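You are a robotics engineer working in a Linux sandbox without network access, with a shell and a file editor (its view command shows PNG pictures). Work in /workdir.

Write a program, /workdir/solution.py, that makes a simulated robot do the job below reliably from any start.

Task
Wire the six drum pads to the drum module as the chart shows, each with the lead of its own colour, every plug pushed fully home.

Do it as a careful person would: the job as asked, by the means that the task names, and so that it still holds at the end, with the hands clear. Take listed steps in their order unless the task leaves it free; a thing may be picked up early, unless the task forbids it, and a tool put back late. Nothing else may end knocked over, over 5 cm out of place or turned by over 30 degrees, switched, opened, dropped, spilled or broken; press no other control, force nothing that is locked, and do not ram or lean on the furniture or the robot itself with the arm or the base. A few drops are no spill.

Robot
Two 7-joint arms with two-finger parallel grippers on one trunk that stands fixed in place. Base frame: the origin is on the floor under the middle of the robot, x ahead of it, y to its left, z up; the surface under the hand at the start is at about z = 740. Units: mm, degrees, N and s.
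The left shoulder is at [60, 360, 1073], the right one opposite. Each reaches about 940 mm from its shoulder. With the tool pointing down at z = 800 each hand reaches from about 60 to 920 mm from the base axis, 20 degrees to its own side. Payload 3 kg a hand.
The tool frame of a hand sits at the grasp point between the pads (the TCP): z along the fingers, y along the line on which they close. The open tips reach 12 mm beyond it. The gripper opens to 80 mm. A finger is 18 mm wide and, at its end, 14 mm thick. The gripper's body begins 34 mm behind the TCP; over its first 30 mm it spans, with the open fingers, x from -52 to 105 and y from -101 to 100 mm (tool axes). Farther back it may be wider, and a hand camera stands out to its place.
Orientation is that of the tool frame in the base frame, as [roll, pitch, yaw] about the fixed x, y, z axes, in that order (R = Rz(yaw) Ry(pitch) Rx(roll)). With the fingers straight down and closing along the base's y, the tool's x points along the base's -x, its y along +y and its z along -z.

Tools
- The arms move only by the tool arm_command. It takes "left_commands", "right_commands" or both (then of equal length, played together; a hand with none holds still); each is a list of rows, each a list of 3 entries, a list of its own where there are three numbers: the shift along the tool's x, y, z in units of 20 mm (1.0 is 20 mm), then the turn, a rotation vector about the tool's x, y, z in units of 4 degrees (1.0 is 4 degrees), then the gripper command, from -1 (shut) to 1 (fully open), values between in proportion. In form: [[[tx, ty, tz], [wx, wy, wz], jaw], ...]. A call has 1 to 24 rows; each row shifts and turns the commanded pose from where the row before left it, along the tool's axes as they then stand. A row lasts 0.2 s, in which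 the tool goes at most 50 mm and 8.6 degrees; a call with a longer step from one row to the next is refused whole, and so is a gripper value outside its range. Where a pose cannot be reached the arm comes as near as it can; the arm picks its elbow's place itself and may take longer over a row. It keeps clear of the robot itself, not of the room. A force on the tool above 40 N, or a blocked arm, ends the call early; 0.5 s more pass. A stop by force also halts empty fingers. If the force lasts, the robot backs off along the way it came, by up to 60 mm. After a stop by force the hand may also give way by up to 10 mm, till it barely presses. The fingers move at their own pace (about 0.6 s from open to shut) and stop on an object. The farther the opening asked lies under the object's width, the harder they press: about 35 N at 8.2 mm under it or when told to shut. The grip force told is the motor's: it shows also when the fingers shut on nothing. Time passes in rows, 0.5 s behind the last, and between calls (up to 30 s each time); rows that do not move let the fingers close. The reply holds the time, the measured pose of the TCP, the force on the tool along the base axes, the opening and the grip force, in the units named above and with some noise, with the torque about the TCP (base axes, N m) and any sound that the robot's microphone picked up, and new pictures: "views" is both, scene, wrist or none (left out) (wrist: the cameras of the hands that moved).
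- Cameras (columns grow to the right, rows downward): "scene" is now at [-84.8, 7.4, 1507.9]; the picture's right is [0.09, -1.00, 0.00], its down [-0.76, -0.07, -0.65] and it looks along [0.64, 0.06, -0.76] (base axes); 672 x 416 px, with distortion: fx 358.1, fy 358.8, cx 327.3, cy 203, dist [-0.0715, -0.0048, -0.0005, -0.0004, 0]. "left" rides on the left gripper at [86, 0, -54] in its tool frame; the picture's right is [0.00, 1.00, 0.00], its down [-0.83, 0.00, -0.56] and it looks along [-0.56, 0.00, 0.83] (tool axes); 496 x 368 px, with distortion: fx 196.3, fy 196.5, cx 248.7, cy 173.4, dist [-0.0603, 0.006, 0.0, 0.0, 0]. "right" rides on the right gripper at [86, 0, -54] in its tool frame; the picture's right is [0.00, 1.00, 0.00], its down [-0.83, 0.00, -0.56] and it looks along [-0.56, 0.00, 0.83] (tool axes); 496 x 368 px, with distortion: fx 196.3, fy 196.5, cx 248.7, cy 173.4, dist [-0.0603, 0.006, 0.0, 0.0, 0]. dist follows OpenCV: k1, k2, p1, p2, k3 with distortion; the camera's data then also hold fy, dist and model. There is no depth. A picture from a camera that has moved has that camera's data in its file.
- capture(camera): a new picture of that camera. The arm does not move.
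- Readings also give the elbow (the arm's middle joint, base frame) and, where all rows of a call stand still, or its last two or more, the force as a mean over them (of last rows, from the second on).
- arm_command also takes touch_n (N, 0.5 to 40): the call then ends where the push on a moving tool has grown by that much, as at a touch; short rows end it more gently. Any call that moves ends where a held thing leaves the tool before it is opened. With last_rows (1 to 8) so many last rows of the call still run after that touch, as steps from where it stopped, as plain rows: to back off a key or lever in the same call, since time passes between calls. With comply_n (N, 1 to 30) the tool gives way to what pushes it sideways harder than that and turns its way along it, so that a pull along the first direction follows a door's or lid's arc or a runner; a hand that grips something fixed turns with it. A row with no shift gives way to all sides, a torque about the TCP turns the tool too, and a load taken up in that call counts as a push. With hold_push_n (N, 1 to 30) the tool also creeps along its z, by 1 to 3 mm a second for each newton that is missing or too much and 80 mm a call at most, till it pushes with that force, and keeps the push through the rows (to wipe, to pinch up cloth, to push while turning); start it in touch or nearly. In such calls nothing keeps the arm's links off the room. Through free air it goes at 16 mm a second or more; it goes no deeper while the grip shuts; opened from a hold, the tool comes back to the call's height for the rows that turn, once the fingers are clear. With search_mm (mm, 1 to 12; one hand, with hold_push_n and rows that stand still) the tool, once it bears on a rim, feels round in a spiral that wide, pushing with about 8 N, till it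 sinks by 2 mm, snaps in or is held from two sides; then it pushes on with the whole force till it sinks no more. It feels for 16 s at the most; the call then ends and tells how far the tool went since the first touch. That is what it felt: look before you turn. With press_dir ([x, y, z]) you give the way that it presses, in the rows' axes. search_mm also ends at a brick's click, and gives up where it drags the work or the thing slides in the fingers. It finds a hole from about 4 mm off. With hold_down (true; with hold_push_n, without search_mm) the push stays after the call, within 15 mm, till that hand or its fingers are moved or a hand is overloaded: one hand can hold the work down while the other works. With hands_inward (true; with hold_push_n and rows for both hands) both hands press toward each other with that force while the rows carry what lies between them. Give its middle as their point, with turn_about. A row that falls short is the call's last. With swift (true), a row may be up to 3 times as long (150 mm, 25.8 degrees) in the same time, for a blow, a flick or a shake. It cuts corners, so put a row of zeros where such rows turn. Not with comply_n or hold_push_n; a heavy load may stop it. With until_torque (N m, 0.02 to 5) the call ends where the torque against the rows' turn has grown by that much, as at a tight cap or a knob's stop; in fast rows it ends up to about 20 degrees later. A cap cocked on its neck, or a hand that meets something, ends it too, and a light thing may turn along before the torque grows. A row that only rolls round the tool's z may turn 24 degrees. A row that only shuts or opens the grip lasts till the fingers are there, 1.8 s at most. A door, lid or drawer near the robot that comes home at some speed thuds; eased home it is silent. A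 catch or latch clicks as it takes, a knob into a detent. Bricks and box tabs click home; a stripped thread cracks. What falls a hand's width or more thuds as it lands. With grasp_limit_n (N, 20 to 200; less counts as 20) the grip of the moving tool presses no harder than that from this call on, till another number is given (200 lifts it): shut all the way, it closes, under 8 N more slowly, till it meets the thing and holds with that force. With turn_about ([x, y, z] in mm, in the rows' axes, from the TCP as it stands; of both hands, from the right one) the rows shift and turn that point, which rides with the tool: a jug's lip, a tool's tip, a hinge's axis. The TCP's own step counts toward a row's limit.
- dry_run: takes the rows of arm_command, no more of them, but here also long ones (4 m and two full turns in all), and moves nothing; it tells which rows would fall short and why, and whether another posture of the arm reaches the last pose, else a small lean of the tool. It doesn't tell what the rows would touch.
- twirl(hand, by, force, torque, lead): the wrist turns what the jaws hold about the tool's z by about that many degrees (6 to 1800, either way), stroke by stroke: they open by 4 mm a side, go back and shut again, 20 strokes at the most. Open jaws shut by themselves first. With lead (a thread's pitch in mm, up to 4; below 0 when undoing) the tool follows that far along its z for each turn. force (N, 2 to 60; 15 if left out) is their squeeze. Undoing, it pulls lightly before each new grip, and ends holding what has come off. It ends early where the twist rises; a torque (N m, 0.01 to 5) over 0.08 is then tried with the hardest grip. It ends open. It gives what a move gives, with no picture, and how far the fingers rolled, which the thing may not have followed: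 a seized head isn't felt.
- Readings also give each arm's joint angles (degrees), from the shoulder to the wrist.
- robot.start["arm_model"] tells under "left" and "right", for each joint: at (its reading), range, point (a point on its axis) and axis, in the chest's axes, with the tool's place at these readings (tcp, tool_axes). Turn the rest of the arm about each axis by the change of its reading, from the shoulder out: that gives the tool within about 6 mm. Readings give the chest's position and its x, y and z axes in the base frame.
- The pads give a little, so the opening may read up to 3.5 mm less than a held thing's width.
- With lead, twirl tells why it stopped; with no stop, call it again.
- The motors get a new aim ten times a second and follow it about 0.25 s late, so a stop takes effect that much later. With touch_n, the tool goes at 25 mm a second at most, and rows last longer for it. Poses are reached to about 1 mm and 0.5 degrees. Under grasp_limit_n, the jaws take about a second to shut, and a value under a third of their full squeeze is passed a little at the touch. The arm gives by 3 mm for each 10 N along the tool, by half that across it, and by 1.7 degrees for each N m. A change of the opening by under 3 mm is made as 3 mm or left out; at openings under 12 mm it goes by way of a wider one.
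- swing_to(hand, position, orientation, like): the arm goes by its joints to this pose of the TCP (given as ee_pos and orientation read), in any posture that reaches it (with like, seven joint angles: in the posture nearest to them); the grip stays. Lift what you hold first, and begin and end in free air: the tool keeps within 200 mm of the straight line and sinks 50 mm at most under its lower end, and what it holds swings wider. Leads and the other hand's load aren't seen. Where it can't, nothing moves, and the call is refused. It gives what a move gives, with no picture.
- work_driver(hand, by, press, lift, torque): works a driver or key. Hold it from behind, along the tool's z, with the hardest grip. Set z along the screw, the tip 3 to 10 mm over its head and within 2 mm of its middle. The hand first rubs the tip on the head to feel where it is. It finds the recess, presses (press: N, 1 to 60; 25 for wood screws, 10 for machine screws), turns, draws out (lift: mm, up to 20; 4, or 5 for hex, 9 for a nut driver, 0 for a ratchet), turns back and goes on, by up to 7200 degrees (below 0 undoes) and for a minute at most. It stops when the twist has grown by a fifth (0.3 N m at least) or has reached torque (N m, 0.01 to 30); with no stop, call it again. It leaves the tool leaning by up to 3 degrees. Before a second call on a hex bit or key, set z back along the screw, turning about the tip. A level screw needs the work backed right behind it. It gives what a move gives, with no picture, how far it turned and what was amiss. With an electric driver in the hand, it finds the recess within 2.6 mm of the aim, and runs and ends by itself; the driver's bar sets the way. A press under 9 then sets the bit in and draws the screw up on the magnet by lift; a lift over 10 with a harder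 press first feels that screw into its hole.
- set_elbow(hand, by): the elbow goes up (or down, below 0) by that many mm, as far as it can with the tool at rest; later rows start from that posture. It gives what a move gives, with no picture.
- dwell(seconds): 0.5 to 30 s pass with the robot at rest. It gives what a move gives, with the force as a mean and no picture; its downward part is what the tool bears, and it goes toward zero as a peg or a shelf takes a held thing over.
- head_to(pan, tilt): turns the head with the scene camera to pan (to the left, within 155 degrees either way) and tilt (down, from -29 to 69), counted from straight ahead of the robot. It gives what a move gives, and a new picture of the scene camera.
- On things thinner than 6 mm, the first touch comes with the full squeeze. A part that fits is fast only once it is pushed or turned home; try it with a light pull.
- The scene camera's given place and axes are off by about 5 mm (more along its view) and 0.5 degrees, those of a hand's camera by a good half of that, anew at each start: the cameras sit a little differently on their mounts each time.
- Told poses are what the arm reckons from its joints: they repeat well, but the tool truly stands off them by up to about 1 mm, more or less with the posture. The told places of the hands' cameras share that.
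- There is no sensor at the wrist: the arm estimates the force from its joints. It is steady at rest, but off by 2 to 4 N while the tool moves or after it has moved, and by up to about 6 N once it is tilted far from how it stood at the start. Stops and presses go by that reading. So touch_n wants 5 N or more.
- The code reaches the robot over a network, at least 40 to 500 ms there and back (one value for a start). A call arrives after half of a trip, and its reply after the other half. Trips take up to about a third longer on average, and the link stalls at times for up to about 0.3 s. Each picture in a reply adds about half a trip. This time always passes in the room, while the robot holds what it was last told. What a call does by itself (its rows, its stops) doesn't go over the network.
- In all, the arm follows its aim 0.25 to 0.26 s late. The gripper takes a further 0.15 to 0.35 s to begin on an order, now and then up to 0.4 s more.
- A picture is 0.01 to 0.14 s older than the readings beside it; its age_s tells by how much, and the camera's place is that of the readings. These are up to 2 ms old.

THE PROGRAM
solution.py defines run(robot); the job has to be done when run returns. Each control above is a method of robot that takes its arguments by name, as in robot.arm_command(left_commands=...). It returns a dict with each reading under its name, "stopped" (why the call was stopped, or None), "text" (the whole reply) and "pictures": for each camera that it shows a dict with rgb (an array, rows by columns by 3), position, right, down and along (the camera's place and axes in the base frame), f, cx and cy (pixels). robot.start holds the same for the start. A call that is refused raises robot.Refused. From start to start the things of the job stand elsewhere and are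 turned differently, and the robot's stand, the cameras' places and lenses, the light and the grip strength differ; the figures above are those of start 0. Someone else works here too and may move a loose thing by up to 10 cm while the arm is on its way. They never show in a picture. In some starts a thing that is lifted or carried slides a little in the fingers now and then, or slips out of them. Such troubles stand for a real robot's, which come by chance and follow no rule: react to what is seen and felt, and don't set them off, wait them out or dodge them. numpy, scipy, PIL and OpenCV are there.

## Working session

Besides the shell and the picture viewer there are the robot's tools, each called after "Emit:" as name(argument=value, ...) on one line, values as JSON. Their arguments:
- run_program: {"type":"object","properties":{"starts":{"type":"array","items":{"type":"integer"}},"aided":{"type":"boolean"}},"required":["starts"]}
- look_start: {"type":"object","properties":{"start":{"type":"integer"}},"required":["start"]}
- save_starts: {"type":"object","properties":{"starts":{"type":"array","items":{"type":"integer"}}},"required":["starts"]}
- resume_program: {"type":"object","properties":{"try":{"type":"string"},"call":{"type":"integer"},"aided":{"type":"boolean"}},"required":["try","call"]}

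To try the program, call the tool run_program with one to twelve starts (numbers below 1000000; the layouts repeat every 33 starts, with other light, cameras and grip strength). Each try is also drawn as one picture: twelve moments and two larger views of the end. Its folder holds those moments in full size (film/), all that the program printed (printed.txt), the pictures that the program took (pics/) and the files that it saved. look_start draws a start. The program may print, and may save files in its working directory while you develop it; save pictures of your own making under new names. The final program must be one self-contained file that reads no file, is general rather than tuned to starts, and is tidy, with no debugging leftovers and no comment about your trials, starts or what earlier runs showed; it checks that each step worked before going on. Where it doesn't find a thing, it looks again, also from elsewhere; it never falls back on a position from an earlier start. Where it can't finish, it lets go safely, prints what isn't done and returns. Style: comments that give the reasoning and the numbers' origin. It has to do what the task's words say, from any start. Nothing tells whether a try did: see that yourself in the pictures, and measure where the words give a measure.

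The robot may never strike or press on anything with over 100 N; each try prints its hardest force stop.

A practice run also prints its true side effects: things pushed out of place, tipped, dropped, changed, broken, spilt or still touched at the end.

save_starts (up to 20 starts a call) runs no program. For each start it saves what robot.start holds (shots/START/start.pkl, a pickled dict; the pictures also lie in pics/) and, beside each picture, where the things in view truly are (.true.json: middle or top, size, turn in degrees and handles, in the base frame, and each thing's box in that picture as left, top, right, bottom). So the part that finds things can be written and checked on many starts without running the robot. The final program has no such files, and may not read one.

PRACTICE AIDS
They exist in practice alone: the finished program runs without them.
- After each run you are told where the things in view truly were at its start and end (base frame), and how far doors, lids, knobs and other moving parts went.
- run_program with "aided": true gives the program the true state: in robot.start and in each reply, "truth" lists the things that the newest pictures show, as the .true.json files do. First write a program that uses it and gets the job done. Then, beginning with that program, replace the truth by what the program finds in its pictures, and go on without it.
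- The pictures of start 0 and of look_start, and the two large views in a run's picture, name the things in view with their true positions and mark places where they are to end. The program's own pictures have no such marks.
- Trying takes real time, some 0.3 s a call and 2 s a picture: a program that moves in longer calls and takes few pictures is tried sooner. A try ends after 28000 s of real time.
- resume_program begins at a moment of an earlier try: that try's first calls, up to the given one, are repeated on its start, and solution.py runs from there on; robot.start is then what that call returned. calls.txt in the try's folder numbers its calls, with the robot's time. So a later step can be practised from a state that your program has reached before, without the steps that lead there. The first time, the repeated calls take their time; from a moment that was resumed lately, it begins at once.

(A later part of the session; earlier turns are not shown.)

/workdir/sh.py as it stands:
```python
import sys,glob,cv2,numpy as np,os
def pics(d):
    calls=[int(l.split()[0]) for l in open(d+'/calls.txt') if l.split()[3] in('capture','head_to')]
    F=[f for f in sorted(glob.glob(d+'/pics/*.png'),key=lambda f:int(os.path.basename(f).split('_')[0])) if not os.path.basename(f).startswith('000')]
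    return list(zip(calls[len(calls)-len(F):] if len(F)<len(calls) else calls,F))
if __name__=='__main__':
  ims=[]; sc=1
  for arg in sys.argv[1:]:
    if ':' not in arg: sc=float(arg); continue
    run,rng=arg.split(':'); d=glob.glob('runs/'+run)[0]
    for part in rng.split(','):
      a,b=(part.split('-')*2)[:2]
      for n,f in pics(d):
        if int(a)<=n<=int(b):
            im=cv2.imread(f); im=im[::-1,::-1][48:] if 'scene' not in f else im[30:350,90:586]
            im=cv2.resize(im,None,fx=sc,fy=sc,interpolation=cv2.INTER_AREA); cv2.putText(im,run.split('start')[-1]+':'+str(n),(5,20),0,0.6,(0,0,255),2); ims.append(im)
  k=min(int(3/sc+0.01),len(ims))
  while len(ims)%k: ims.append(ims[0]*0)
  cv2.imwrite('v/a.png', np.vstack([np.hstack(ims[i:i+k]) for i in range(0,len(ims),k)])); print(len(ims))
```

```bash
cd /workdir && sed -n '/SEATED blue -90/,$p' runs/032_start187/log.txt | grep -v -E "  push|swung|turn |socket|gap|regrip" | cut -c1-140 | head -70
```

```text
  416 c242 SEATED blue -90.0
  418 c245 yellow -170.0 [(array([ 233., -168.]), 64, 0.73), (array([ 275., -154.]), 74, 0.45)] 13.7
  423 c247 pluck cost 39.5 cover 23 score 0.54 cable 13.0
  423 c247 DRAG [ 274. -154.] 72 at 53 70 cost 13.0
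  431 c250 touch True early -1.3 [-0.5  0.2  0.4]
  433 c252   spot [226. -70.] 72
  441 c253   trail [ 242. -193.  178.] [ 6.1 -2.2 -3.3] 6.2
  454 c259 yellow -170.0 [(array([ 234., -170.]), 55, 0.79), (array([ 277., -117.]), 62, 0.66)] 4.0
  458 c261 close [ 275.5 -116. ] 59 0.84 sides turned 0.0 lean 0.0 tips 0.6 -4.0 0.0 cost 0.7
  468 c265 touch True early -1.2 [ 0.8 -1.2  1.1]
  482 c272 fed [14.1  0.4  0. ] [-0.8  1.4 -2.3]
  489 c277 SEATED yellow -170.0
  493 c281 orange -54.0 [(array([ 185., -202.]), 55, 0.62)] 3.6
  498 c283 close [ 183.6 -200.3] 55 0.47 sides turned 0.0 lean 0.0 tips 0.6 0.0 2.5 cost 7.6
  505 c286 touch True early -1.2 [2.6 0.2 0.3]
  521 c296 fed [13.7  0.6 -0.3] [-1.3  1.9 -1.3]
  529 c301 SEATED orange -54.0
  537 c306 white 90.0 [(array([211.,  83.]), -82, 0.53)] 0.2
  542 c308 close [211.3  82.3] -82 0.62 sides turned 0.0 lean 0.0 tips 0.6 -4.0 0.0 cost 0.2
  550 c312 touch True early -1.6 [0.7 0.9 2.8]
  566 c321 fed [14.4  0.2 -1.4] [-2.9  2.7 -0.5]
  577 c327 SEATED white 90.0
  579 c330 green -18.0 [(array([145.,  56.]), -81, 0.76)] 0.2
  585 c332 close [145.3  56.8] -82 0.82 sides turned 0.0 lean 0.0 tips 0.6 -4.0 0.0 cost 0.2
  592 c335 touch True early -1.6 [0.6 1.8 2.3]
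  606 c342 fed [13.7 -0.1 -0.3] [-4.3  3.  -1.7]
  616 c348 SEATED green -18.0
  626 c354 yellow 18.0 [(array([  72., -272.]), -31, 0.45)] 43.1
  631 c356 pluck cost 25.7 cover 205 score 0.53 cable 10.4
  631 c356 DRAG [  81. -274.] -15 at 320 -19 cost 10.4
  640 c359 touch True early -1.2 [ 1.8 -1.   1.4]
  642 c361   spot [  90. -318.] -65
  649 c362   trail [ 278. -102.  132.] [ 8.3 -1.2 -4.1] 3.1
  660 c368 yellow 18.0 [(array([  74., -274.]), -30, 0.69)] 42.7
  664 c370 pluck cost 19.6 cover 11 score 0.40 cable 2.5
  664 c370 DRAG [  71. -268.] -19 at 120 -27 cost 2.5
  673 c374 touch True early 2.8 [ 2.  -0.8 -0.8]
  675 c376   spot [ 194. -358.] -69
  682 c377   trail [ 202. -205.  165.] [ 0.7  0.4 -2.6] 0.0
  694 c383 yellow 18.0 [(array([  52., -265.]), -18, 0.54)] 11.9
  699 c385 close [  51.6 -264.3] -17 0.73 sides turned 0.0 lean 23.0 tips 4.8 -4.0 0.0 cost 15.0
  708 c390 touch True early 18.5 [ 2.6 -2.5  5.7]
  708 c390 SETBACK: the fingers came down on something
  718 c396 yellow 18.0 [(array([  52., -265.]), -18, 0.55)] 18.6
  723 c398 close [  51.5 -264.7] -17 0.71 sides turned 0.0 lean 23.0 tips 4.8 -4.0 0.0 cost 17.4
  731 c403 touch True early 19.1 [ 5.9 -2.8  4.8]
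  731 c403 SETBACK: the fingers came down on something
  740 c408 yellow 18.0 [(array([  51., -265.]), -18, 0.56)] 23.4
  744 c410 close [  51.5 -264.8] -18 0.72 sides turned 0.0 lean 23.0 tips 0.6 -4.0 0.0 cost 19.2
  754 c416 touch True early 21.9 [ 0.5  0.2 11.3]
  754 c416 SETBACK: the fingers came down on something
  764 c422 yellow 18.0 [(array([  51., -266.]), -18, 0.53)] 25.5
  769 c424 close [  51.5 -264.7] -17 0.71 sides turned 0.0 lean 23.0 tips 4.8 -4.0 0.0 cost 22.1
  778 c429 touch True early 18.6 [ 2.7 -2.6  6.8]
  778 c429 SETBACK: the fingers came down on something
  786 c434 yellow 18.0 [(array([  51., -265.]), -18, 0.58)] 29.6
  791 c436 pluck cost 24.1 cover 23 score 0.73 cable 10.6
  791 c436 DRAG [  52. -265.] -18 at 328 -6 cost 10.6
  799 c439 touch True early -1.2 [ 0.2  1.6 -1.1]
  802 c441   spot [ 114. -302.] -68
  808 c442   trail [ 277. -131.  122.] [ 8.7 -2.2 -4.3] 3.1
  819 c449 yellow 18.0 [(array([  56., -262.]), -18, 0.57)] 13.2
  824 c451 close [  56.9 -261.4] -18 0.74 sides turned 0.0 lean 23.0 tips 4.8 -4.0 0.0 cost 14.2
  833 c456 touch True early 14.7 [ 3.4 -2.2  4. ]
  833 c456 SETBACK: the fingers came down on something
  840 c460 yellow 18.0 [(array([  57., -262.]), -19, 0.56)] 17.3
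  845 c462 close [  56.8 -261.2] -18 0.74 sides turned 0.0 lean 16.0 tips 4.8 -7.0 0.0 cost 16.9
  853 c466 touch False early 1.3 [ 0.5 -0.1  5.1]
  853 c466 SETBACK: the fingers came down on something
  864 c472 yellow 18.0 [(array([  57., -262.]), -19, 0.55)] 19.0
```

```bash
cd /workdir && sed -n '/missed the barrel/,$p' runs/032_start159/log.txt | grep -v -E "  push|swung|turn |socket|gap at|regrip" | cut -c1-140 | head -60
```

```text
  168 c104 SETBACK: the fingers missed the barrel
  171 c107 green 170.0 [(array([167.,  60.]), -76, 0.84), (array([207.,  50.]), -76, 0.77)] 1.9
  176 c109 close [167.9  60.5] -76 0.83 sides turned 0.0 lean 0.0 tips 0.6 0.0 0.0 cost 2.3
  183 c113 touch True early -1.4 [0.2 1.4 1.8]
  185 c115 gap 13.0
  198 c122 fed [14.7 -0.3 -0.1] [-3.7  0.7  0.4]
  208 c128 SEATED green 170.0
  225 c140 right rack [719.5  84.9 740.1] -0.04457654267628925 [-0.1  2.9  1.9 -0.1  0.2  0.1] 0.09614635118396109
  228 c143 orange -390.0 [(array([177., -86.]), 95, 0.66), (array([135., -82.]), 95, 0.63)] 0.4
  234 c145 close [135.7 -80.5] 95 0.82 sides turned 0.0 lean 0.0 tips 0.6 -4.0 0.0 cost 0.3
  242 c149 touch True early -0.8 [0.6 0.2 0.1]
  244 c151 gap 13.0
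  257 c158 fed [14.1  0.   0.1] [-0.3 -1.  -2.2]
  265 c163 SEATED orange -390.0
  268 c166 blue -280.0 [(array([  71., -150.]), 91, 0.59), (array([  27., -150.]), 89, 0.45)] 5.3
  272 c168 close [  28.6 -148.9] 92 0.79 ends turned -90.0 lean 16.0 tips 8.1 0.0 0.0 cost 5.2
  279 c171 touch True early -0.5 [ 1.3 -1.   0.8]
  281 c173 gap 30.9
  295 c180 fed [ 8.2 -0.4 -0.1] [ 1.2 -0.4 -0.7]
  320 c197 SEATED blue -280.0
  322 c200 blue -90.0 [(array([  71., -160.]), 94, 0.58)] 3.5
  325 c202 close [  70.7 -159. ] 93 0.85 ends turned -90.0 lean 0.0 tips 10.7 0.0 0.0 cost 3.4
  332 c205 touch True early -0.3 [ 1.7 -0.9 -0.3]
  334 c207 gap 30.9
  337 c209 STOPPED stopped in row 5 (right hand): the held thing left the tool; the commanded pose is now the measured one
  337 c209 SETBACK: stopped in row 5 (right hand): the held thing left the tool; the commanded pose is now the measured one
  340 c213 blue -90.0 [(array([  72., -179.]), 90, 0.58)] 7.4
  344 c215 close [  72.  -177.5] 90 0.84 ends turned -90.0 lean 0.0 tips 10.7 0.0 0.0 cost 7.6
  351 c219 touch True early -0.3 [ 2.3 -1.4  0.6]
  353 c221 gap 30.9
  365 c226 fed [10.   0.1 -0.4] [ 0.1 -1.6 -1. ]
  390 c243 SEATED blue -90.0
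  392 c246 yellow -170.0 [(array([259., -79.]), 94, 0.66), (array([218., -76.]), 96, 0.66)] 4.1
  396 c248 close [259.9 -79.6] 95 0.78 sides turned 0.0 lean 0.0 tips 0.6 -7.0 0.0 cost 2.7
  407 c253 touch True early -0.7 [ 0.9 -0.9  0. ]
  409 c255 gap 13.2
  421 c260 fed [14.4  0.  -0.3] [-1.1 -1.2 -2.1]
  431 c266 SEATED yellow -170.0
  434 c269 orange -54.0 [(array([ 163., -272.]), 71, 0.4)] 4.4
  438 c271 pluck cost 28.7 cover 28 score 0.57 cable 2.1
  438 c271 DRAG [ 162. -270.] 71 at 56 71 cost 2.1
  447 c274 touch True early -0.9 [ 1.8 -1.1  0.7]
  449 c276 gap 3.4
  449 c276   spot [ 178. -342.] 71
  466 c280   trail [ 205. -419.   42.] [ 1.4 -0.2 -0.1] 3.4
  474 c286 orange -54.0 [(array([ 177., -343.]), 61, 0.6)] 0.9
  479 c288 close [ 175.1 -338.9] 62 0.84 sides turned 0.0 lean 0.0 tips 0.6 -4.0 0.0 cost 0.2
  488 c293 touch True early -0.8 [ 1.7 -0.5 -1.6]
  490 c295 gap 13.0
  502 c301 fed [14.5 -0.3 -0.4] [-2.7  1.7  0.9]
  510 c306 SEATED orange -54.0
  517 c310 red 54.0 [(array([36., 59.]), -16, 0.6)] 10.2
  521 c312 pluck cost 17.5 cover 0 score 0.55 cable 0.4
  521 c312 DRAG [38. 61.] -12 at 64 -44 cost 0.4
  530 c316 touch True early -1.3 [-0.6  0.4  2.6]
  532 c318 gap 3.4
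  532 c318   spot [146.  70.] -62
  536 c319   trail [118.  94.  80.] [ 5.2 -3.2 -3. ] 3.4
  544 c325 red 54.0 [(array([28., 48.]), -9, 0.71)] 5.1
  548 c327 close [34.9 58.5] -6 0.56 sides turned 0.0 lean 23.0 tips 0.6 -4.0 0.0 cost 4.9
```

```bash
cd /workdir && python sh.py '032_start187:277-306,354-400' 0.8
```

```text
18
```

View /workdir/v/a.png

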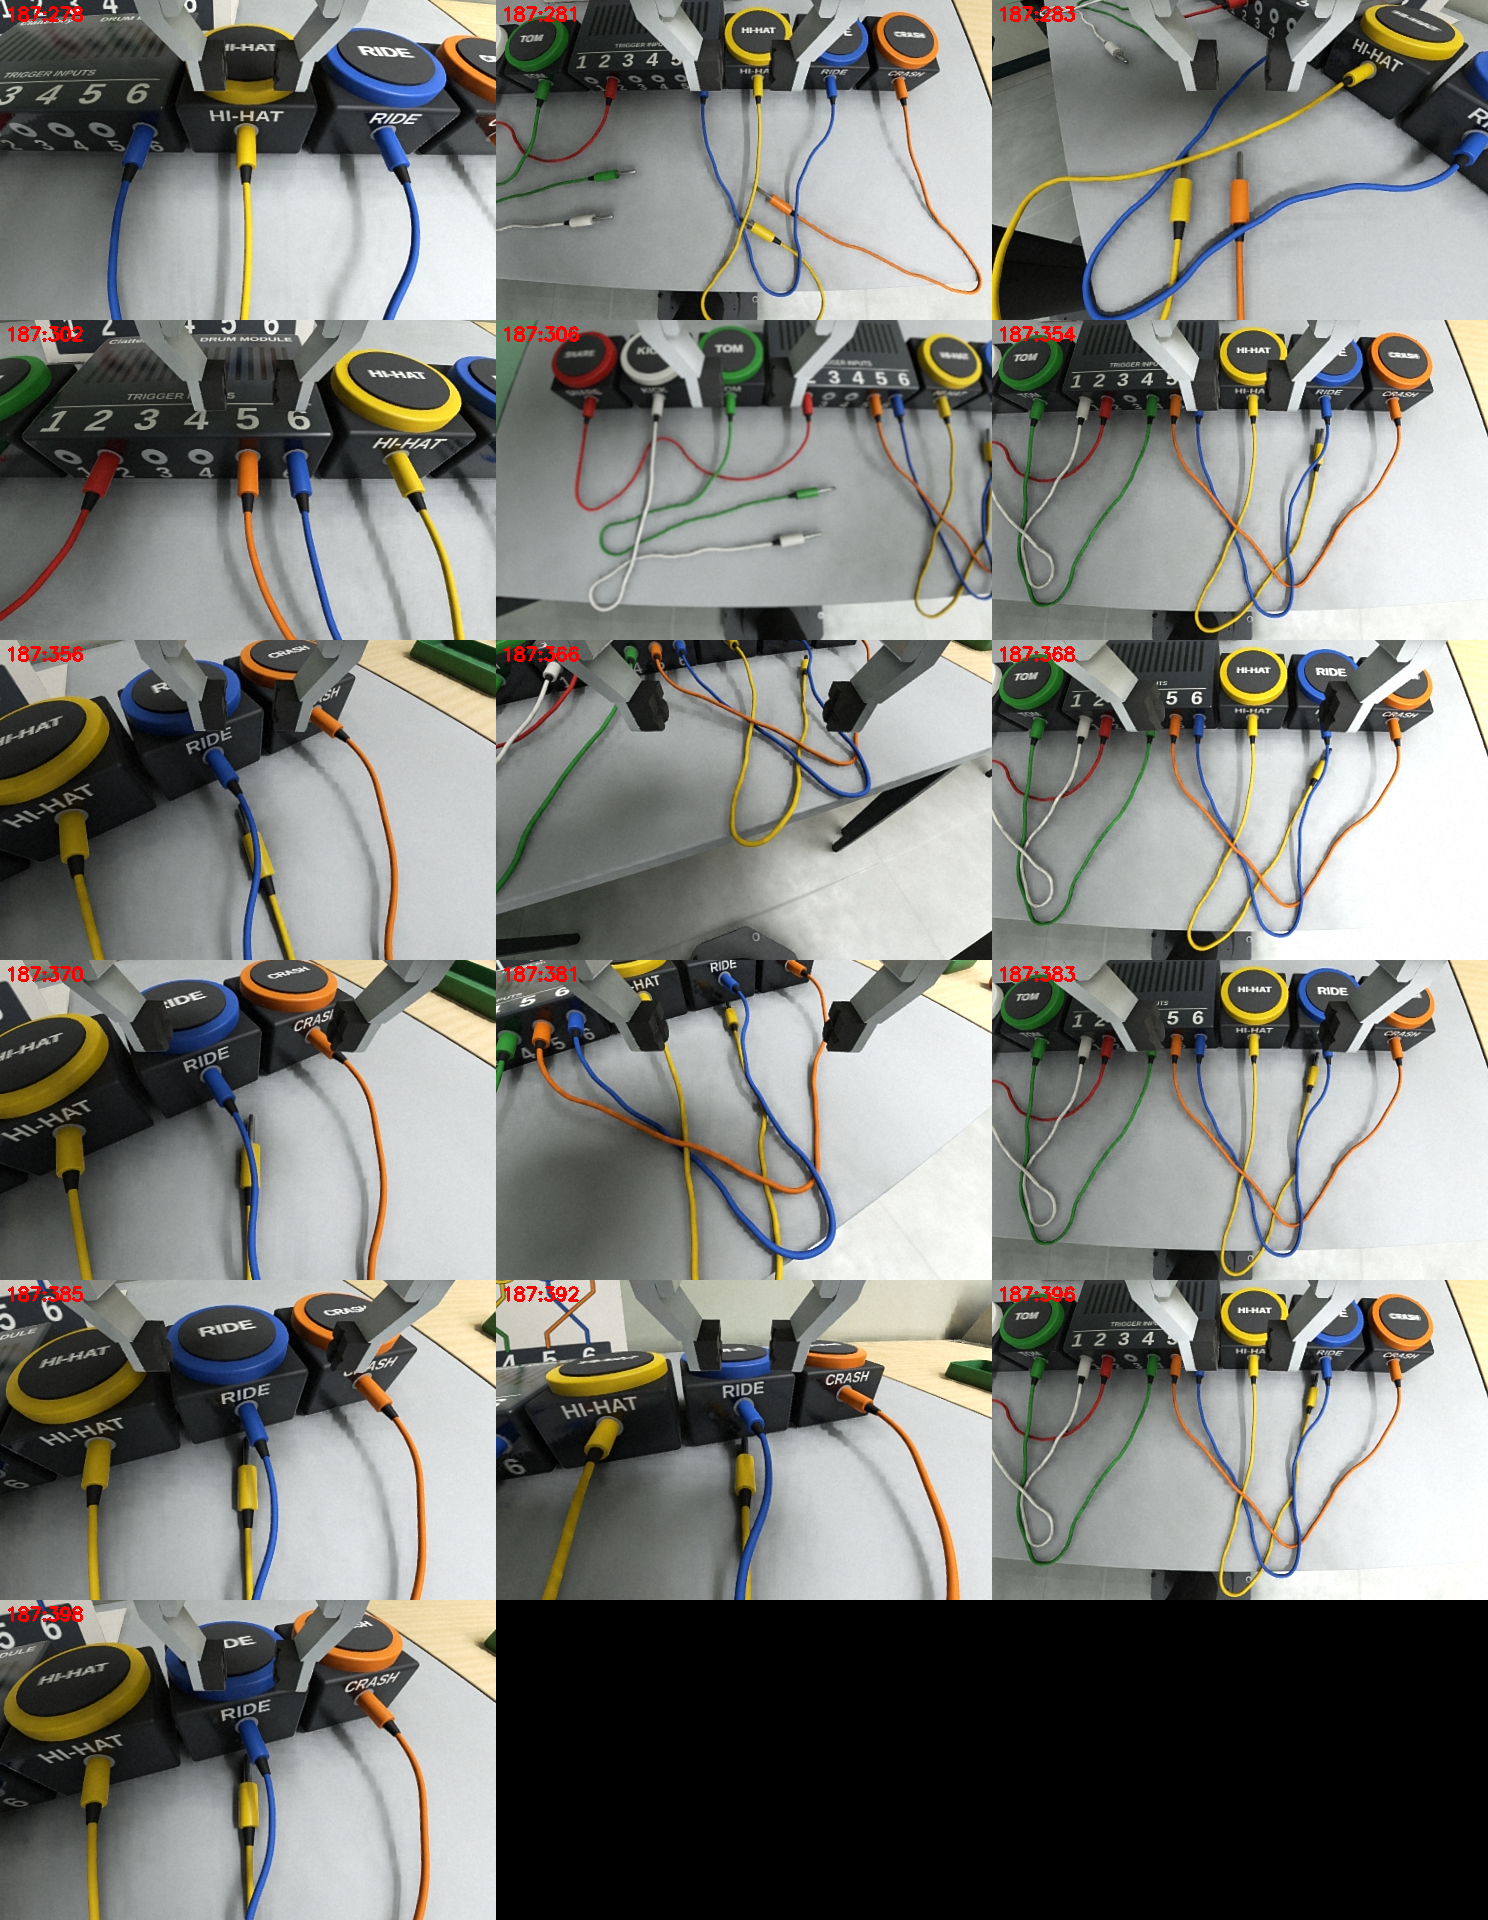

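```bash
cd /workdir && wc -l src/*.py && cat build.sh && cat src/g_job.py
```

```text
  119 src/a_head.py
  106 src/b_scene.py
   63 src/c_rings.py
  203 src/d_plugs.py
  178 src/e_arm.py
   88 src/f_grips.py
  730 src/g_job.py
   25 src/z_dev.py
 1512 total
#!/bin/bash
cd /workdir; if [ "$1" = final ]; then cat src/[a-g]_*.py | python strip.py > solution.py; else cat src/[a-g]_*.py src/z_dev.py > solution.py; fi
python -c "import ast;ast.parse(open('solution.py').read())" && wc -l solution.py


# ---------------------------------------------------------------- the job

TRAVEL = 105.0          # TCP height over the table at which fingers and plug pass over the pads
PIN = TIP - SHOULDER
SURE, FAINT = 0.3, 0.12     # likenesses: of a plug in plain view, and of one half hidden by a cable
DROP = 42.0             # TCP height at which a cable is let go
CRAMPED = 125.0         # nearer to the rack than this, the hand fits only some ways round
AWKWARD = 14.0          # a grip's cost from which it is better to shift the plug first
SNAG = 10.0             # a pull that tells of a taut cable, and is too weak to draw a plug
HOME = 1.1              # gap at the face that is allowed: three times the scatter of its measure
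TRIES = 14              # for each socket
PUSH = 20.0             # a plug snaps home at about 15 N and slides in the fingers at about 26 N


def cheapness(option):
    return option[0]


class Job:
    def __init__(self, robot):
        self.robot = robot
        self.arms = [Arm(robot, 'left'), Arm(robot, 'right')]
        self.busy = None        # the arm that is over the table
        self.rack = None
        self.wanted = {}        # socket place: colour
        self.started = set()    # sockets with a plug in them, home or not
        self.seated = set()
        self.loose = {}         # colour: its plugs on the table, as last seen
        self.tried = {place: [] for place in SOCKET_PLACES}     # what was tried for each socket
        self.tries = dict.fromkeys(SOCKET_PLACES, 0)
        self.readied = None     # the socket whose plug has just been laid more handily
        self.handled = []       # where the fingers went for a cable since the last plug went home

    # ---- getting to know the place

    def park(self, arm):
        """Out to the arm's own side, clear of the other arm and of the head camera's view."""
        arm.rise(TRAVEL)
        arm.swing(np.array([420, arm.sign * 520, TABLE + 310]), 0)

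    def use(self, arm):
        if self.busy not in (None, arm):
            self.park(self.busy)
        self.busy = arm
        if arm.rack is None:
            self.calibrate(arm)

    def read_scene(self):
        """Finds rack, pads and chart. Two pictures from different angles have to agree."""
        for arm in self.arms:
            self.park(arm)
        readings = []
        for pan, tilt in ((0, 46), (8, 38), (-8, 40), (20, 48), (-20, 48), (0, 30), (0, 58), (35, 42), (-35, 42)):
            view = View(self.robot.head_to(pan=pan, tilt=tilt)['pictures']['scene'])
            pads = find_pads(view)
            inputs = pads and read_chart(view, pads[0])
            if inputs:
                wanted = dict(zip(SOCKET_PLACES, pads[1] + inputs))
                if wanted in readings:
                    self.rack, self.wanted = pads[0], wanted
                    return
                readings.append(wanted)
        raise Setback('the pads and the chart could not be made out')

    def calibrate(self, arm):
        """Fits the rack and the arm's camera mount to the socket rings."""
        rack, sightings, s = self.rack, [], arm.sign
        for before, along, height, yaw, lean in ((75, 130, 130, 0, 12), (45, 260, 105, 0, 12), (55, 70, 105, -40, 12),
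                                                 (45, 30, 105, 35, 12), (115, 130, 220, 0, -20)):
            arm.move(rack.point(before, s * along, height), rack.yaw + s * yaw, lean)
            view = arm.look()
            if sightings:
                rings = find_rings(view, rack, 8)
            else:
                # Looking along the rack's depth, the head camera can misjudge that by 30 mm.
                rings = max((find_rings(view, Rack(*rack.point(nearer, 0, 0), rack.yaw), 25)
                             for nearer in (0, 20, -20, 40, -40)), key=len)
            if len(rings) >= 3:
                sightings.append((view, rings))
                rack, arm.mount, miss = fit_rack(sightings, rack, arm.mount)
        if len(sightings) < 4 or miss > 0.8:
            raise Setback('the sockets could not be made out')
        self.rack = arm.rack = rack
        say(arm.side, 'rack', arm.rack.origin, arm.rack.yaw, arm.mount, miss)

    # ---- finding plugs

    def loose_plugs(self, top, rack, least=SURE):
        """The plugs on the table. Those in their sockets show at the table's level too, and
        so does their boot with the cable behind it, which is like a faint plug in reverse."""
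        def plugged_in(plug):
            spots = [rack.point(before, place, SOCKET_HEIGHT) for place in self.started if plug.colour in (self.wanted[place], 'white')
                     for before in ((16, 50) if place in self.seated else (16, 26, 36, 50))]
            return any(np.linalg.norm(top.index(plug.middle) - top.index(spot)) < 14 for spot in spots)

        return [plug for plug in top.plugs(least) if rack.local(plug.middle)[0] < TABLE_DEPTH + 5 and not plugged_in(plug)]

    def survey(self, arm, along=150):
        """The table from 300 mm above, some 650 mm of it, about this far to the arm's side."""
        along *= arm.sign
        arm.rise(TRAVEL)
        arm.swing(arm.rack.point(115, along, 220), -20)
        top = TopView(arm.look(), arm.rack, arm.rack.point(160, along, 0), 170, 360)
        plugs = self.loose_plugs(top, arm.rack)
        for colour in COLOURS:
            missing = sum(self.wanted[place] == colour for place in SOCKET_PLACES if place not in self.started)
            own = [plug for plug in plugs if plug.colour == colour][:missing]
            if own or not missing or self.side_of(colour) == arm.sign:
                self.loose[colour] = own
        return top, plugs

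    def look_closely(self, arm, plug, yaw):
        """From 160 mm above and nearly straight down: the view, its plugs, and this plug or None."""
        place = plug.middle + 35 * unit(yaw)
        place[2] = TABLE + TRAVEL
        arm.rise(TRAVEL)
        arm.move(place, yaw, 0)
        top = TopView(arm.look(), arm.rack, plug.middle, 100, 100)
        plugs = self.loose_plugs(top, arm.rack, FAINT)
        same = (seen for seen in plugs if seen.colour == plug.colour and np.linalg.norm(seen.middle - plug.middle) < 15)
        return top, [other for other in plugs if other.score > SURE], next(same, None)

    def look_at_sockets(self, arm, places):
        """A view of these neighbouring sockets from nearly above, and their plugs as {place: plug}."""
        rack, along = arm.rack, np.mean(places)
        arm.rise(TRAVEL)
        arm.move(rack.point(-5, along, TRAVEL + 10), rack.yaw, 0)
        top = TopView(arm.look(), rack, rack.point(60, along, 0), 90, int(np.ptp(places) / 2) + 70, SOCKET_HEIGHT - 1.5)
        found = {}
        for place in places:
            trials = [Plug(self.wanted[place], rack.point(0, place, SOCKET_HEIGHT - 1.5) - out * unit(heading), heading)
                      for out in np.arange(SHOULDER, TIP, 1.5) for heading in rack.yaw + np.array([0, -3, 3, -6, 6, -9, 9])]
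            plug = top.refine(max(trials, key=top.likeness))
            say('socket', place, 'out %.1f side %.1f heading %.1f score %.2f' % (rack.local(plug.middle)[0] - SHOULDER, rack.local(plug.middle)[1] - place, plug.heading, plug.score))
            # Its axis has to meet the face at the hole, within the pin's length.
            before = rack.local(plug.middle)[0]
            if plug.score > 0.25 and before < TIP + 1 and abs(rack.local(plug.point(before))[1] - place) < 5:
                found[place] = plug
        return top, found

    def gaps(self, arm, places):
        """The plugs in these neighbouring sockets, each with the gap between its barrel and the face.
        A cable across the boot leaves only the coarse fit, which reads up to 2 mm too much."""
        top, plugs = self.look_at_sockets(arm, places)
        found = dict.fromkeys(places, (None, np.inf))
        for place, plug in plugs.items():
            coarse = arm.rack.local(plug.middle)[0] - SHOULDER
            plug.middle[2] = arm.rack.origin[2] + SOCKET_HEIGHT
            fine = arm.rack.local(top.barrel_end(plug))[0] - 2 * SHOULDER
            say('gap at', place, '%.1f %.1f cover %.0f' % (fine, coarse, top.covering(plug, BOOT_END, 0)))
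            found[place] = plug, coarse - 2 if top.covering(plug, BOOT_END, 0) > 10 else max(fine, coarse - 2)
        return found

    # ---- choosing

    def socket_of(self, colour, places):
        return next(place for place in places if self.wanted[place] == colour)

    def side_of(self, colour):
        """1 if this colour's pad is on the left, else -1."""
        return int(np.sign(self.socket_of(colour, PAD_PLACES)))

    def arm_for(self, place):
        """The arm on the side of the lead's pad, unless only the other reaches the socket."""
        own, other = self.arms[::self.side_of(self.wanted[place])]
        return own if own.reaches(self.rack.point(SHOULDER, place, 0)) else other

    def before(self, plug):
        return self.rack.local(plug.middle)[0]

    def buried_by(self, place):
        """The other leads' loose plugs, each with the likelihood that this socket's cable will
        lie over it. That comes 60 mm straight out and then curves to where it lay before."""
        colour = self.wanted[place]
        side = self.side_of(colour)
        for plug in self.loose.get(colour, [])[:1]:
            before, along, _ = self.rack.local(plug.point(-110))
            joint = (max(before, 130), side * max(side * along, side * place + 50))
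            strand = np.vstack([np.linspace((0, place), (60, place), 7), np.linspace((60, place), joint, 25)])
            for other in sum((plugs for name, plugs in self.loose.items() if name != colour), []):
                yield other, ramp(np.linalg.norm(strand - self.rack.local(other.point(5))[:2], axis=1).min(), 75, 40)

    def next_socket(self, places):
        """Outer sockets go before inner ones, and so pads before inputs: then no plug is carried
        back over a lead that its own cable runs under, which would clasp that lead. But a lead's
        last plug goes first if it is about to fall off the table, or to be buried close to the
        rack, where the hand could hardly get at it."""
        patience = max(TRIES // 2, min(self.tries[place] for place in places))
        places = [place for place in places if self.tries[place] <= patience]
        for place in places:
            if place in self.started or place == self.readied:
                return place

        def delay(place):
            harm = sum(likelihood * (8 if self.before(plug) < CRAMPED else 2) for plug, likelihood in self.buried_by(place))
            return ((-20 if place in PAD_PLACES else harm) - self.side_of(self.wanted[place]) * place / 110
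                    - 2.1 * (self.arm_for(place) is self.busy))

        place = min(places, key=delay)
        at_risk = [plug for plugs in self.loose.values() for plug in plugs if self.before(plug) > TABLE_DEPTH - 30]
        if place in PAD_PLACES:
            at_risk += [plug for plug, likelihood in self.buried_by(place) if likelihood > 0.3 and self.before(plug) < CRAMPED]
        for plug in at_risk:
            if self.socket_of(plug.colour, PAD_PLACES) in self.started and self.socket_of(plug.colour, INPUT_PLACES) in places:
                return self.socket_of(plug.colour, INPUT_PLACES)
        return place

    def fits(self, arm, grip):
        return (arm.wrist_yaw(grip.yaw, grip.place) is not None and arm.reaches(grip.place)
                and grip.clears(arm.rack, self.started))

    def best_grip(self, arm, top, plugs, plug, failures):
        """The cheapest grip that fits, with its cost; styles that failed before cost more. A
        cable over barrel or pin would be carried along and pinched at the socket."""
        covered = plug.score < SURE or top.covering(plug, -SHOULDER, TIP - 5) > 16
        others = [other for other in plugs if other is not plug and np.linalg.norm(other.middle - plug.middle) < 110]
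        best = (np.inf, None)
        for cost, grip in grips_for(plug):
            cost += (25 * covered + 4 * failures.count(grip.style) + 4 * (grip.kind == 'ends' and 'fell' in failures)
                     + 0.003 * abs(wrap(grip.yaw)))
            if cost < best[0] and self.fits(arm, grip):
                best = min(best, (cost + grip.obstacles(top, others), grip), key=cheapness)
        return best

    def free_spot(self, arm, top, plugs, plug, behind=0.0):
        """The plug as it should be laid for a better grip: near by and clear of other leads, with
        room for a hand that holds it so far behind the barrel's middle."""
        points = lattice(top.corner, (0, 1, 0), (1, 0, 0), *top.cable.shape[::-1])
        # The plug and the near part of its cable come along.
        staying = plug.height_at(points, 4.0) == 0
        for _, point, _ in top.follow(plug, int(behind) + 60):
            staying &= np.linalg.norm(points - point, axis=-1) > 8
        clutter = np.maximum(top.cable * staying, ~top.seen)
        for other in plugs:
            if np.linalg.norm(other.middle - plug.middle) > 15:
                clutter = clutter + 2 * (other.height_at(points, 2.0) > 0)
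        clutter = cv2.GaussianBlur(np.float32(clutter), (0, 0), 14)
        middles, best = points[::8, ::8].reshape(-1, 3), (np.inf, plug)
        for turned in (0, -25, 25, -50, 50):
            ahead = unit(plug.heading + turned)
            costs = np.linalg.norm(middles - plug.middle, axis=1) / 80 + abs(turned) / 60
            costs += 25 * sum(top.read(clutter, middles + along * ahead, 1.0) for along in (-25, -5, 15, 35))
            for along in (TIP, -behind):
                before, aside, _ = arm.rack.local(middles + along * ahead)
                costs += 100 * ((before < CRAMPED) | (before > TABLE_DEPTH - 50) | (np.abs(aside) > 430))
                costs += 100 * ~arm.reaches(middles + along * ahead)
            if costs.min() < best[0]:
                best = (costs.min(), Plug(plug.colour, middles[costs.argmin()], plug.heading + turned))
        return best[1]

    def cable_points(self, top, plug, best_way):
        """Points on the plug's cable, at best so far behind the boot, as (cost, way, point, heading).
        One that is only near the plug may be of the lead's other end. One that was tried before has
        not helped."""
        for doubt, points in ((0, top.follow(plug, 330)), (12, top.strands(plug, 130))):
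            for way, point, heading in points:
                tried = sum(np.linalg.norm(point - spot) < 25 for spot in self.handled)
< truncated lines 273-462 >
...snap home')

    def lay_down(self, arm, place):
        """Sets what is held on the table, at place or right here. The fingers open wide and
        leave slowly, as a springy lead can lodge the plug between them."""
        if place is not None:
            self.carry(arm, place, arm.yaw, arm.lean)
        arm.feel(-UP, arm.place[2] - TABLE - tips_below(arm.lean) - (0 if arm.gap < 25 else 10), 4)
        arm.slide(UP, [1.0])
        arm.jaws(arm.gap + 30)
        arm.rise(TRAVEL, pace=15)

    def free_hand(self, arm):
        """After a setback: lays down what is held, opens, and goes up."""
        if arm.holds() and arm.place[2] > TABLE + 32:
            before, along, _ = self.rack.local(arm.place)
            with suppress(Setback):
                self.lay_down(arm, self.rack.point(np.clip(before, CRAMPED, TABLE_DEPTH - 80), along, 0))
        if arm.holds() or arm.gap < 20:
            arm.jaws(max(arm.gap + 10, 23))
        arm.rise(TRAVEL, pace=15, touch_n=SNAG)

    def shed_cable(self, arm):
        """A springy cable can come to rest on top of a finger's pad. Let down until the table
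        bears it, it stays there while that finger steps aside."""
        for step in (35, 60, 90, 120):
            side = arm.rack and arm.snagged_finger()
            if not side:
                return
            say('shed', side, step)
            before, along, _ = self.rack.local(arm.place)
            arm.opening = 80.0
            with suppress(Setback):
                arm.move(self.rack.point(np.clip(before, CRAMPED, TABLE_DEPTH - 80), np.clip(along, -380, 380), TRAVEL),
                         self.rack.yaw, 0, touch_n=2 * SNAG)
                arm.feel(-UP, TRAVEL - FINGER_END - 2 * BARREL_R - 2, 0.0)
                arm.slide(side * arm.axes[:, 1], [step / 8] * 8, touch_n=SNAG)
            arm.rise(TRAVEL, touch_n=SNAG)

    def take_cable(self, arm, top, grip):
        """A cable that rides on another lies higher than it seemed, somewhere along the line of
        sight. So the fingers try again up that line, by less than a pad's height at a time."""
        self.handled.append(grip.plug.middle)
        self.close_on(arm, grip)
        sight = top.eye - grip.plug.middle
        for _ in range(2):
            if arm.gap < CABLE_R:
                arm.jaws(grip.opening)
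                arm.slide(sight / sight[2], [7, 7], touch_n=SNAG)
                arm.jaws(0.0)
                say('higher', arm.gap)
        if not CABLE_R < arm.gap < 3 * CABLE_R:
            raise Setback('the fingers missed the cable')

    def trail(self, arm, path):
        """Takes the held cable along a path of (place, yaw), or until it is taut, and lets it go.
        Pressed to the table, it would spring up on to a pad; from DROP it falls clear."""
        with suppress(Setback):
            for place, yaw in path:
                arm.move(place, yaw, 0, touch_n=SNAG)
        say('  trail', np.round(arm.rack.local(arm.place)), arm.force, arm.gap)
        over = max(arm.place[2] - TABLE - (DROP if arm.rack.local(arm.place)[0] > CRAMPED - 10 else TRAVEL + 20), 0)
        arm.slide(-UP, [20] * int(over / 20) + [over % 20], touch_n=SNAG)
        arm.jaws(80.0)
        arm.rise(TRAVEL, pace=15)

    def rake(self, arm, grip):
        """Draws a cable away from the rack with the shut fingers, just over the table."""
        self.handled.append(grip.plug.point(-17))
        self.close_on(arm, grip)
        arm.slide(-arm.rack.inward, [5] * int((CRAMPED + 10 - self.before(grip.plug)) / 5), touch_n=SNAG)
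        say('  raked', np.round(arm.rack.local(arm.place)), arm.force)
        # The leaning fingers overhang the cable, and have to leave it before they rise.
        arm.slide(arm.rack.inward, [5] * 3, touch_n=SNAG)
        arm.rise(TRAVEL, pace=15, touch_n=SNAG)

    def pluck(self, arm, top, plugs, plug, grip, way):
        """Lifts a plug by its cable, so high that it dangles and sheds what lay on it. Then its
        tip is set on a free spot, and the hand backs away as it comes down."""
        self.take_cable(arm, top, grip)
        behind = way - BOOT_END
        spot = self.free_spot(arm, top, plugs, plug, behind)
        say('  spot', np.round(arm.rack.local(spot.middle)[:2]), round(spot.heading))
        high = (behind + TIP + 45) * UP
        yaw = arm.wrist_yaw(arm.yaw + wrap(spot.heading - plug.heading), spot.middle) or arm.yaw
        self.trail(arm, [(arm.place + high, arm.yaw), (spot.point(0) + high, yaw), (spot.point(0) + high - 50 * UP, yaw),
                         (spot.point(-behind) + (DROP - BARREL_R) * UP, yaw)])

    def haul(self, arm, top, colour, crossing):
        """Brings back a plug that hangs off the table on a lead whose other end is wired. The cable
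        is taken at the edge, lifted as high as it allows, and laid out along the rack."""
        rack = arm.rack
        options = list(self.cable_grips(arm, top, [], Plug(colour, crossing + BOOT_END * rack.inward, rack.yaw + 180), 0))
        if not options:
            raise Setback(f'the {colour} lead hangs out of reach')
        self.take_cable(arm, top, min(options, key=cheapness)[1])
        anchor = next(place for place in self.started if self.wanted[place] == colour)
        tether = np.linalg.norm(arm.place - rack.point(-BOOT_END + SHOULDER, anchor, SOCKET_HEIGHT)) - 10
        side = 1 if anchor > rack.local(crossing)[1] else -1
        side = side if arm.reaches(rack.point(0, anchor + side * tether, 0)) else -side
        yaw = arm.wrist_yaw(arm.yaw + 50 * side, rack.point(100, anchor, 0)) or arm.yaw
        # Points on the tether's sphere. Only from above the rack is the plug well over the edge.
        arc = [(rack.point(before * tether, np.clip(anchor + side * along * tether, -480, 480), SOCKET_HEIGHT + height * tether), yaw)
               for before, along, height in ((0.3, 0.1, 0.95), (-0.15, 0.35, 0.85), (0.0, 0.75, 0.6), (0.35, 0.93, 0.25))]
        self.trail(arm, [(rack.point(230, anchor, 0.7 * tether), arm.yaw)] + arc)

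    def recover(self, arm, place):
        """Searches for a lead's missing plug. Returns the last survey and its plugs, or None if
        the plug had first to be hauled up."""
        colour, failures = self.wanted[place], self.tried[place]
        for along in (330, 0, 200):
            wide, plugs = self.survey(arm, along)
            if self.loose[colour]:
                return wide, plugs
        failures.append('search')
        searches = failures.count('search')
        # A loop over the edge crosses it twice, an end once. Else the plug is half hidden.
        crossings = wide.edge_crossings(colour, arm.rack)
        faint = [plug for plug in self.loose_plugs(wide, arm.rack, FAINT) if plug.colour == colour]
        say('missing', colour, [np.round(arm.rack.local(c)[:2]) for c in crossings], len(faint))
        if len(crossings) % 2 and colour in map(self.wanted.get, self.started) and searches % 3:
            self.readied = place
            self.haul(arm, wide, colour, crossings[searches % len(crossings)])
            return None
        if not faint:
            raise Setback(f'no loose {colour} plug is in sight')
        self.loose[colour] = [faint[(searches - 1) % len(faint)]]
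        return wide, plugs

    def candidates(self, place):
        """The loose plugs that this socket may get, the better first. A lead's spring drives the plug
        that stays behind away from the one that is taken. So it is the one nearer to the rack that goes
        first, but towards the table's edge the outer one. One in front of the socket would be buried."""
        pair = sorted(self.loose[self.wanted[place]], key=self.before)
        (inner, along, _), outer = self.rack.local(pair[0].middle), self.before(pair[-1])
        if outer > TABLE_DEPTH - 55:
            return pair[-1:]
        if inner < CRAMPED and abs(along - place) < 70 and self.tries[place] < TRIES // 2:
            return pair[:1]
        return pair[::-1] if outer > TABLE_DEPTH - 85 else pair

    def fetch(self, arm, place, wide, all_plugs):
        """Puts a loose plug into this socket, or else lays it more handily."""
        colour, failures = self.wanted[place], self.tried[place]
        choices = [(plug, *self.best_grip(arm, wide, all_plugs, plug, failures)) for plug in self.candidates(place)]
        plug, cost, grip = min(choices, key=lambda choice: choice[1] > AWKWARD)
        say(colour, place, [(np.round(arm.rack.local(p.middle)[:2]), round(p.heading), round(p.score, 2)) for p in self.loose[colour]], '%.1f' % cost)
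        top, plugs, seen = self.look_closely(arm, plug, arm.wrist_yaw(grip.yaw, grip.place) if grip else arm.rack.yaw)
        if seen:
            plug, (cost, grip) = seen, self.best_grip(arm, top, plugs, seen, failures)
        else:
            # Once, it may have been moved. If it then shows only from afar again, something hides it.
            failures.append('gone')
            if failures.count('gone') % 2:
                raise Setback(f'the {colour} plug is no longer there')
            cost, grip = np.inf, None
        if cost > AWKWARD + 5 * failures.count('shift'):
            options = [*self.cable_grips(arm, wide, all_plugs, plug, 64), *self.rakes(arm, wide, all_plugs, plug)]
            cable_cost, cable_grip, way = min(options, key=cheapness, default=(np.inf, None, 0))
            say('pluck', 'cost %.1f cover %.0f score %.2f cable %.1f' % (cost, top.covering(plug, -16, TIP), plug.score, cable_cost))
            if cable_cost < 2 * cost:
                say('DRAG' if cable_grip.opening else 'RAKE', np.round(arm.rack.local(plug.middle)[:2]), round(plug.heading), 'at', round(way), round(cable_grip.yaw), 'cost %.1f' % cable_cost)
                # Once the plug lies otherwise, grips that failed on it deserve a new chance.
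                failures[:] = [failure for failure in failures if not isinstance(failure, tuple)] + ['shift']
                self.readied = place
                return self.pluck(arm, wide, all_plugs, plug, cable_grip, way) if cable_grip.opening else self.rake(arm, cable_grip)
        if grip is None:
            raise Setback(f'the {colour} lead lies out of reach')
        say('close', np.round(arm.rack.local(plug.middle)[:2], 1), round(plug.heading), round(plug.score, 2), grip.kind, 'turned', grip.turned, 'lean', grip.lean, 'tips %.1f' % grip.tips, grip.along, grip.across, 'cost %.1f' % cost)
        failures.append(grip.style)
        middle = self.take(arm, grip)
        # A plug whose cable drew it out of the socket is better taken by its sides and not let go.
        fell = grip.kind == 'ends' and failures.count('fell') > failures.count('shift')
        if fell or not grip.plugs_in or top.ambiguous(plug):
            say('LAY', fell, grip.plugs_in)
            self.lay_down(arm, self.free_spot(arm, wide, all_plugs, plug).middle)
            failures[-1] = 'shift'
            self.readied = place
            return
        higher = self.start_plug(arm, grip, middle, place)
        if grip.kind == 'sides':
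            # A hand that had to go higher holds the plug tip down.
            self.push_home(arm, place, -np.degrees(higher / (TIP - grip.along)))
        else:
            self.let_go(arm)

    # ---- the whole

    def step(self, places):
        """One try at the socket whose turn it is, once a fresh look has confirmed that."""
        place = self.next_socket(places)
        arm = self.arm_for(place)
        arm.sounds = ''
        try:
            self.use(arm)
            if place in self.started:
                return self.finish(arm, place)
            overview = self.survey(arm)
            place = self.next_socket([place for place in places if self.arm_for(place) is arm and place not in self.started])
            say('turn', place)
            self.readied = None
            if not self.loose.get(self.wanted[place]):
                overview = self.recover(arm, place)
            if overview:
                self.fetch(arm, place, *overview)
        finally:
            self.tries[place] += 1

    def confirm(self, arm, place):
        """Whether a plug in doubt is home, as seen from straight above. A pull on its lead can draw it
        by 2 mm while it stays caught; then it is pressed in again, with no snap to be had."""
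        plug, gap = self.gaps(arm, [place])[place]
        if HOME < gap < 5 and self.tried[place].count('press') < 2:
            say('PRESS', place, '%.1f' % gap)
            self.tried[place].append('press')
            self.regrip(arm, place, plug)
            self.work_home(arm, place, PUSH, 0.0, pushes=5)
            self.let_go(arm)
            self.shed_cable(arm)
        elif gap > HOME:
            say('CHECK FAILED', place)
            self.seated.discard(place)
        return gap <= HOME

    def check(self):
        """Looks at every socket. True if all the plugs taken to be home needed nothing more."""
        good = True
        for places in sorted((PAD_PLACES[:3], INPUT_PLACES, PAD_PLACES[3:]), key=lambda places: self.busy.sign * -places[0]):
            arm = self.arms[places[0] < 0]
            self.use(arm)
            for place, (_, gap) in self.gaps(arm, places).items():
                if place in self.seated and gap > HOME:
                    good &= self.confirm(arm, place)
        return good

    def open_sockets(self):
        return [place for place in SOCKET_PLACES if place not in self.seated and self.tries[place] < TRIES]

    def wire(self):
        """Goes on until a last look finds every plug home, or the tries are used up."""
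        for _ in range(TRIES * len(SOCKET_PLACES)):
            try:
                if self.open_sockets():
                    self.step(self.open_sockets())
                elif self.check():
                    return
            except Setback as setback:
                say(f'SETBACK: {setback}')
                print(f'Setback: {setback}.')
                self.free_hand(self.busy)
            self.shed_cable(self.busy)

    def stand_clear(self):
        for arm in self.arms:
            for _ in range(3):
                try:
                    self.park(arm)
                    break
                except Setback:
                    self.free_hand(arm)
                    self.shed_cable(arm)

    def report(self):
        for place in SOCKET_PLACES:
            if place not in self.seated:
                socket = 'its pad' if place in PAD_PLACES else f'input {INPUT_PLACES.index(place) + 1}'
                print(f'Not done: the {self.wanted[place]} lead is not home in {socket}.')
        if len(self.seated) == len(SOCKET_PLACES):
            print('All six pads are wired.')
        say('DONE', len(self.seated))


def run(robot):
    job = Job(robot)
    try:
        job.read_scene()
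    except Setback as setback:
        print(f'Not done: no lead is wired, as {setback}.')
        return
    job.wire()
    job.stand_clear()
    job.report()
```

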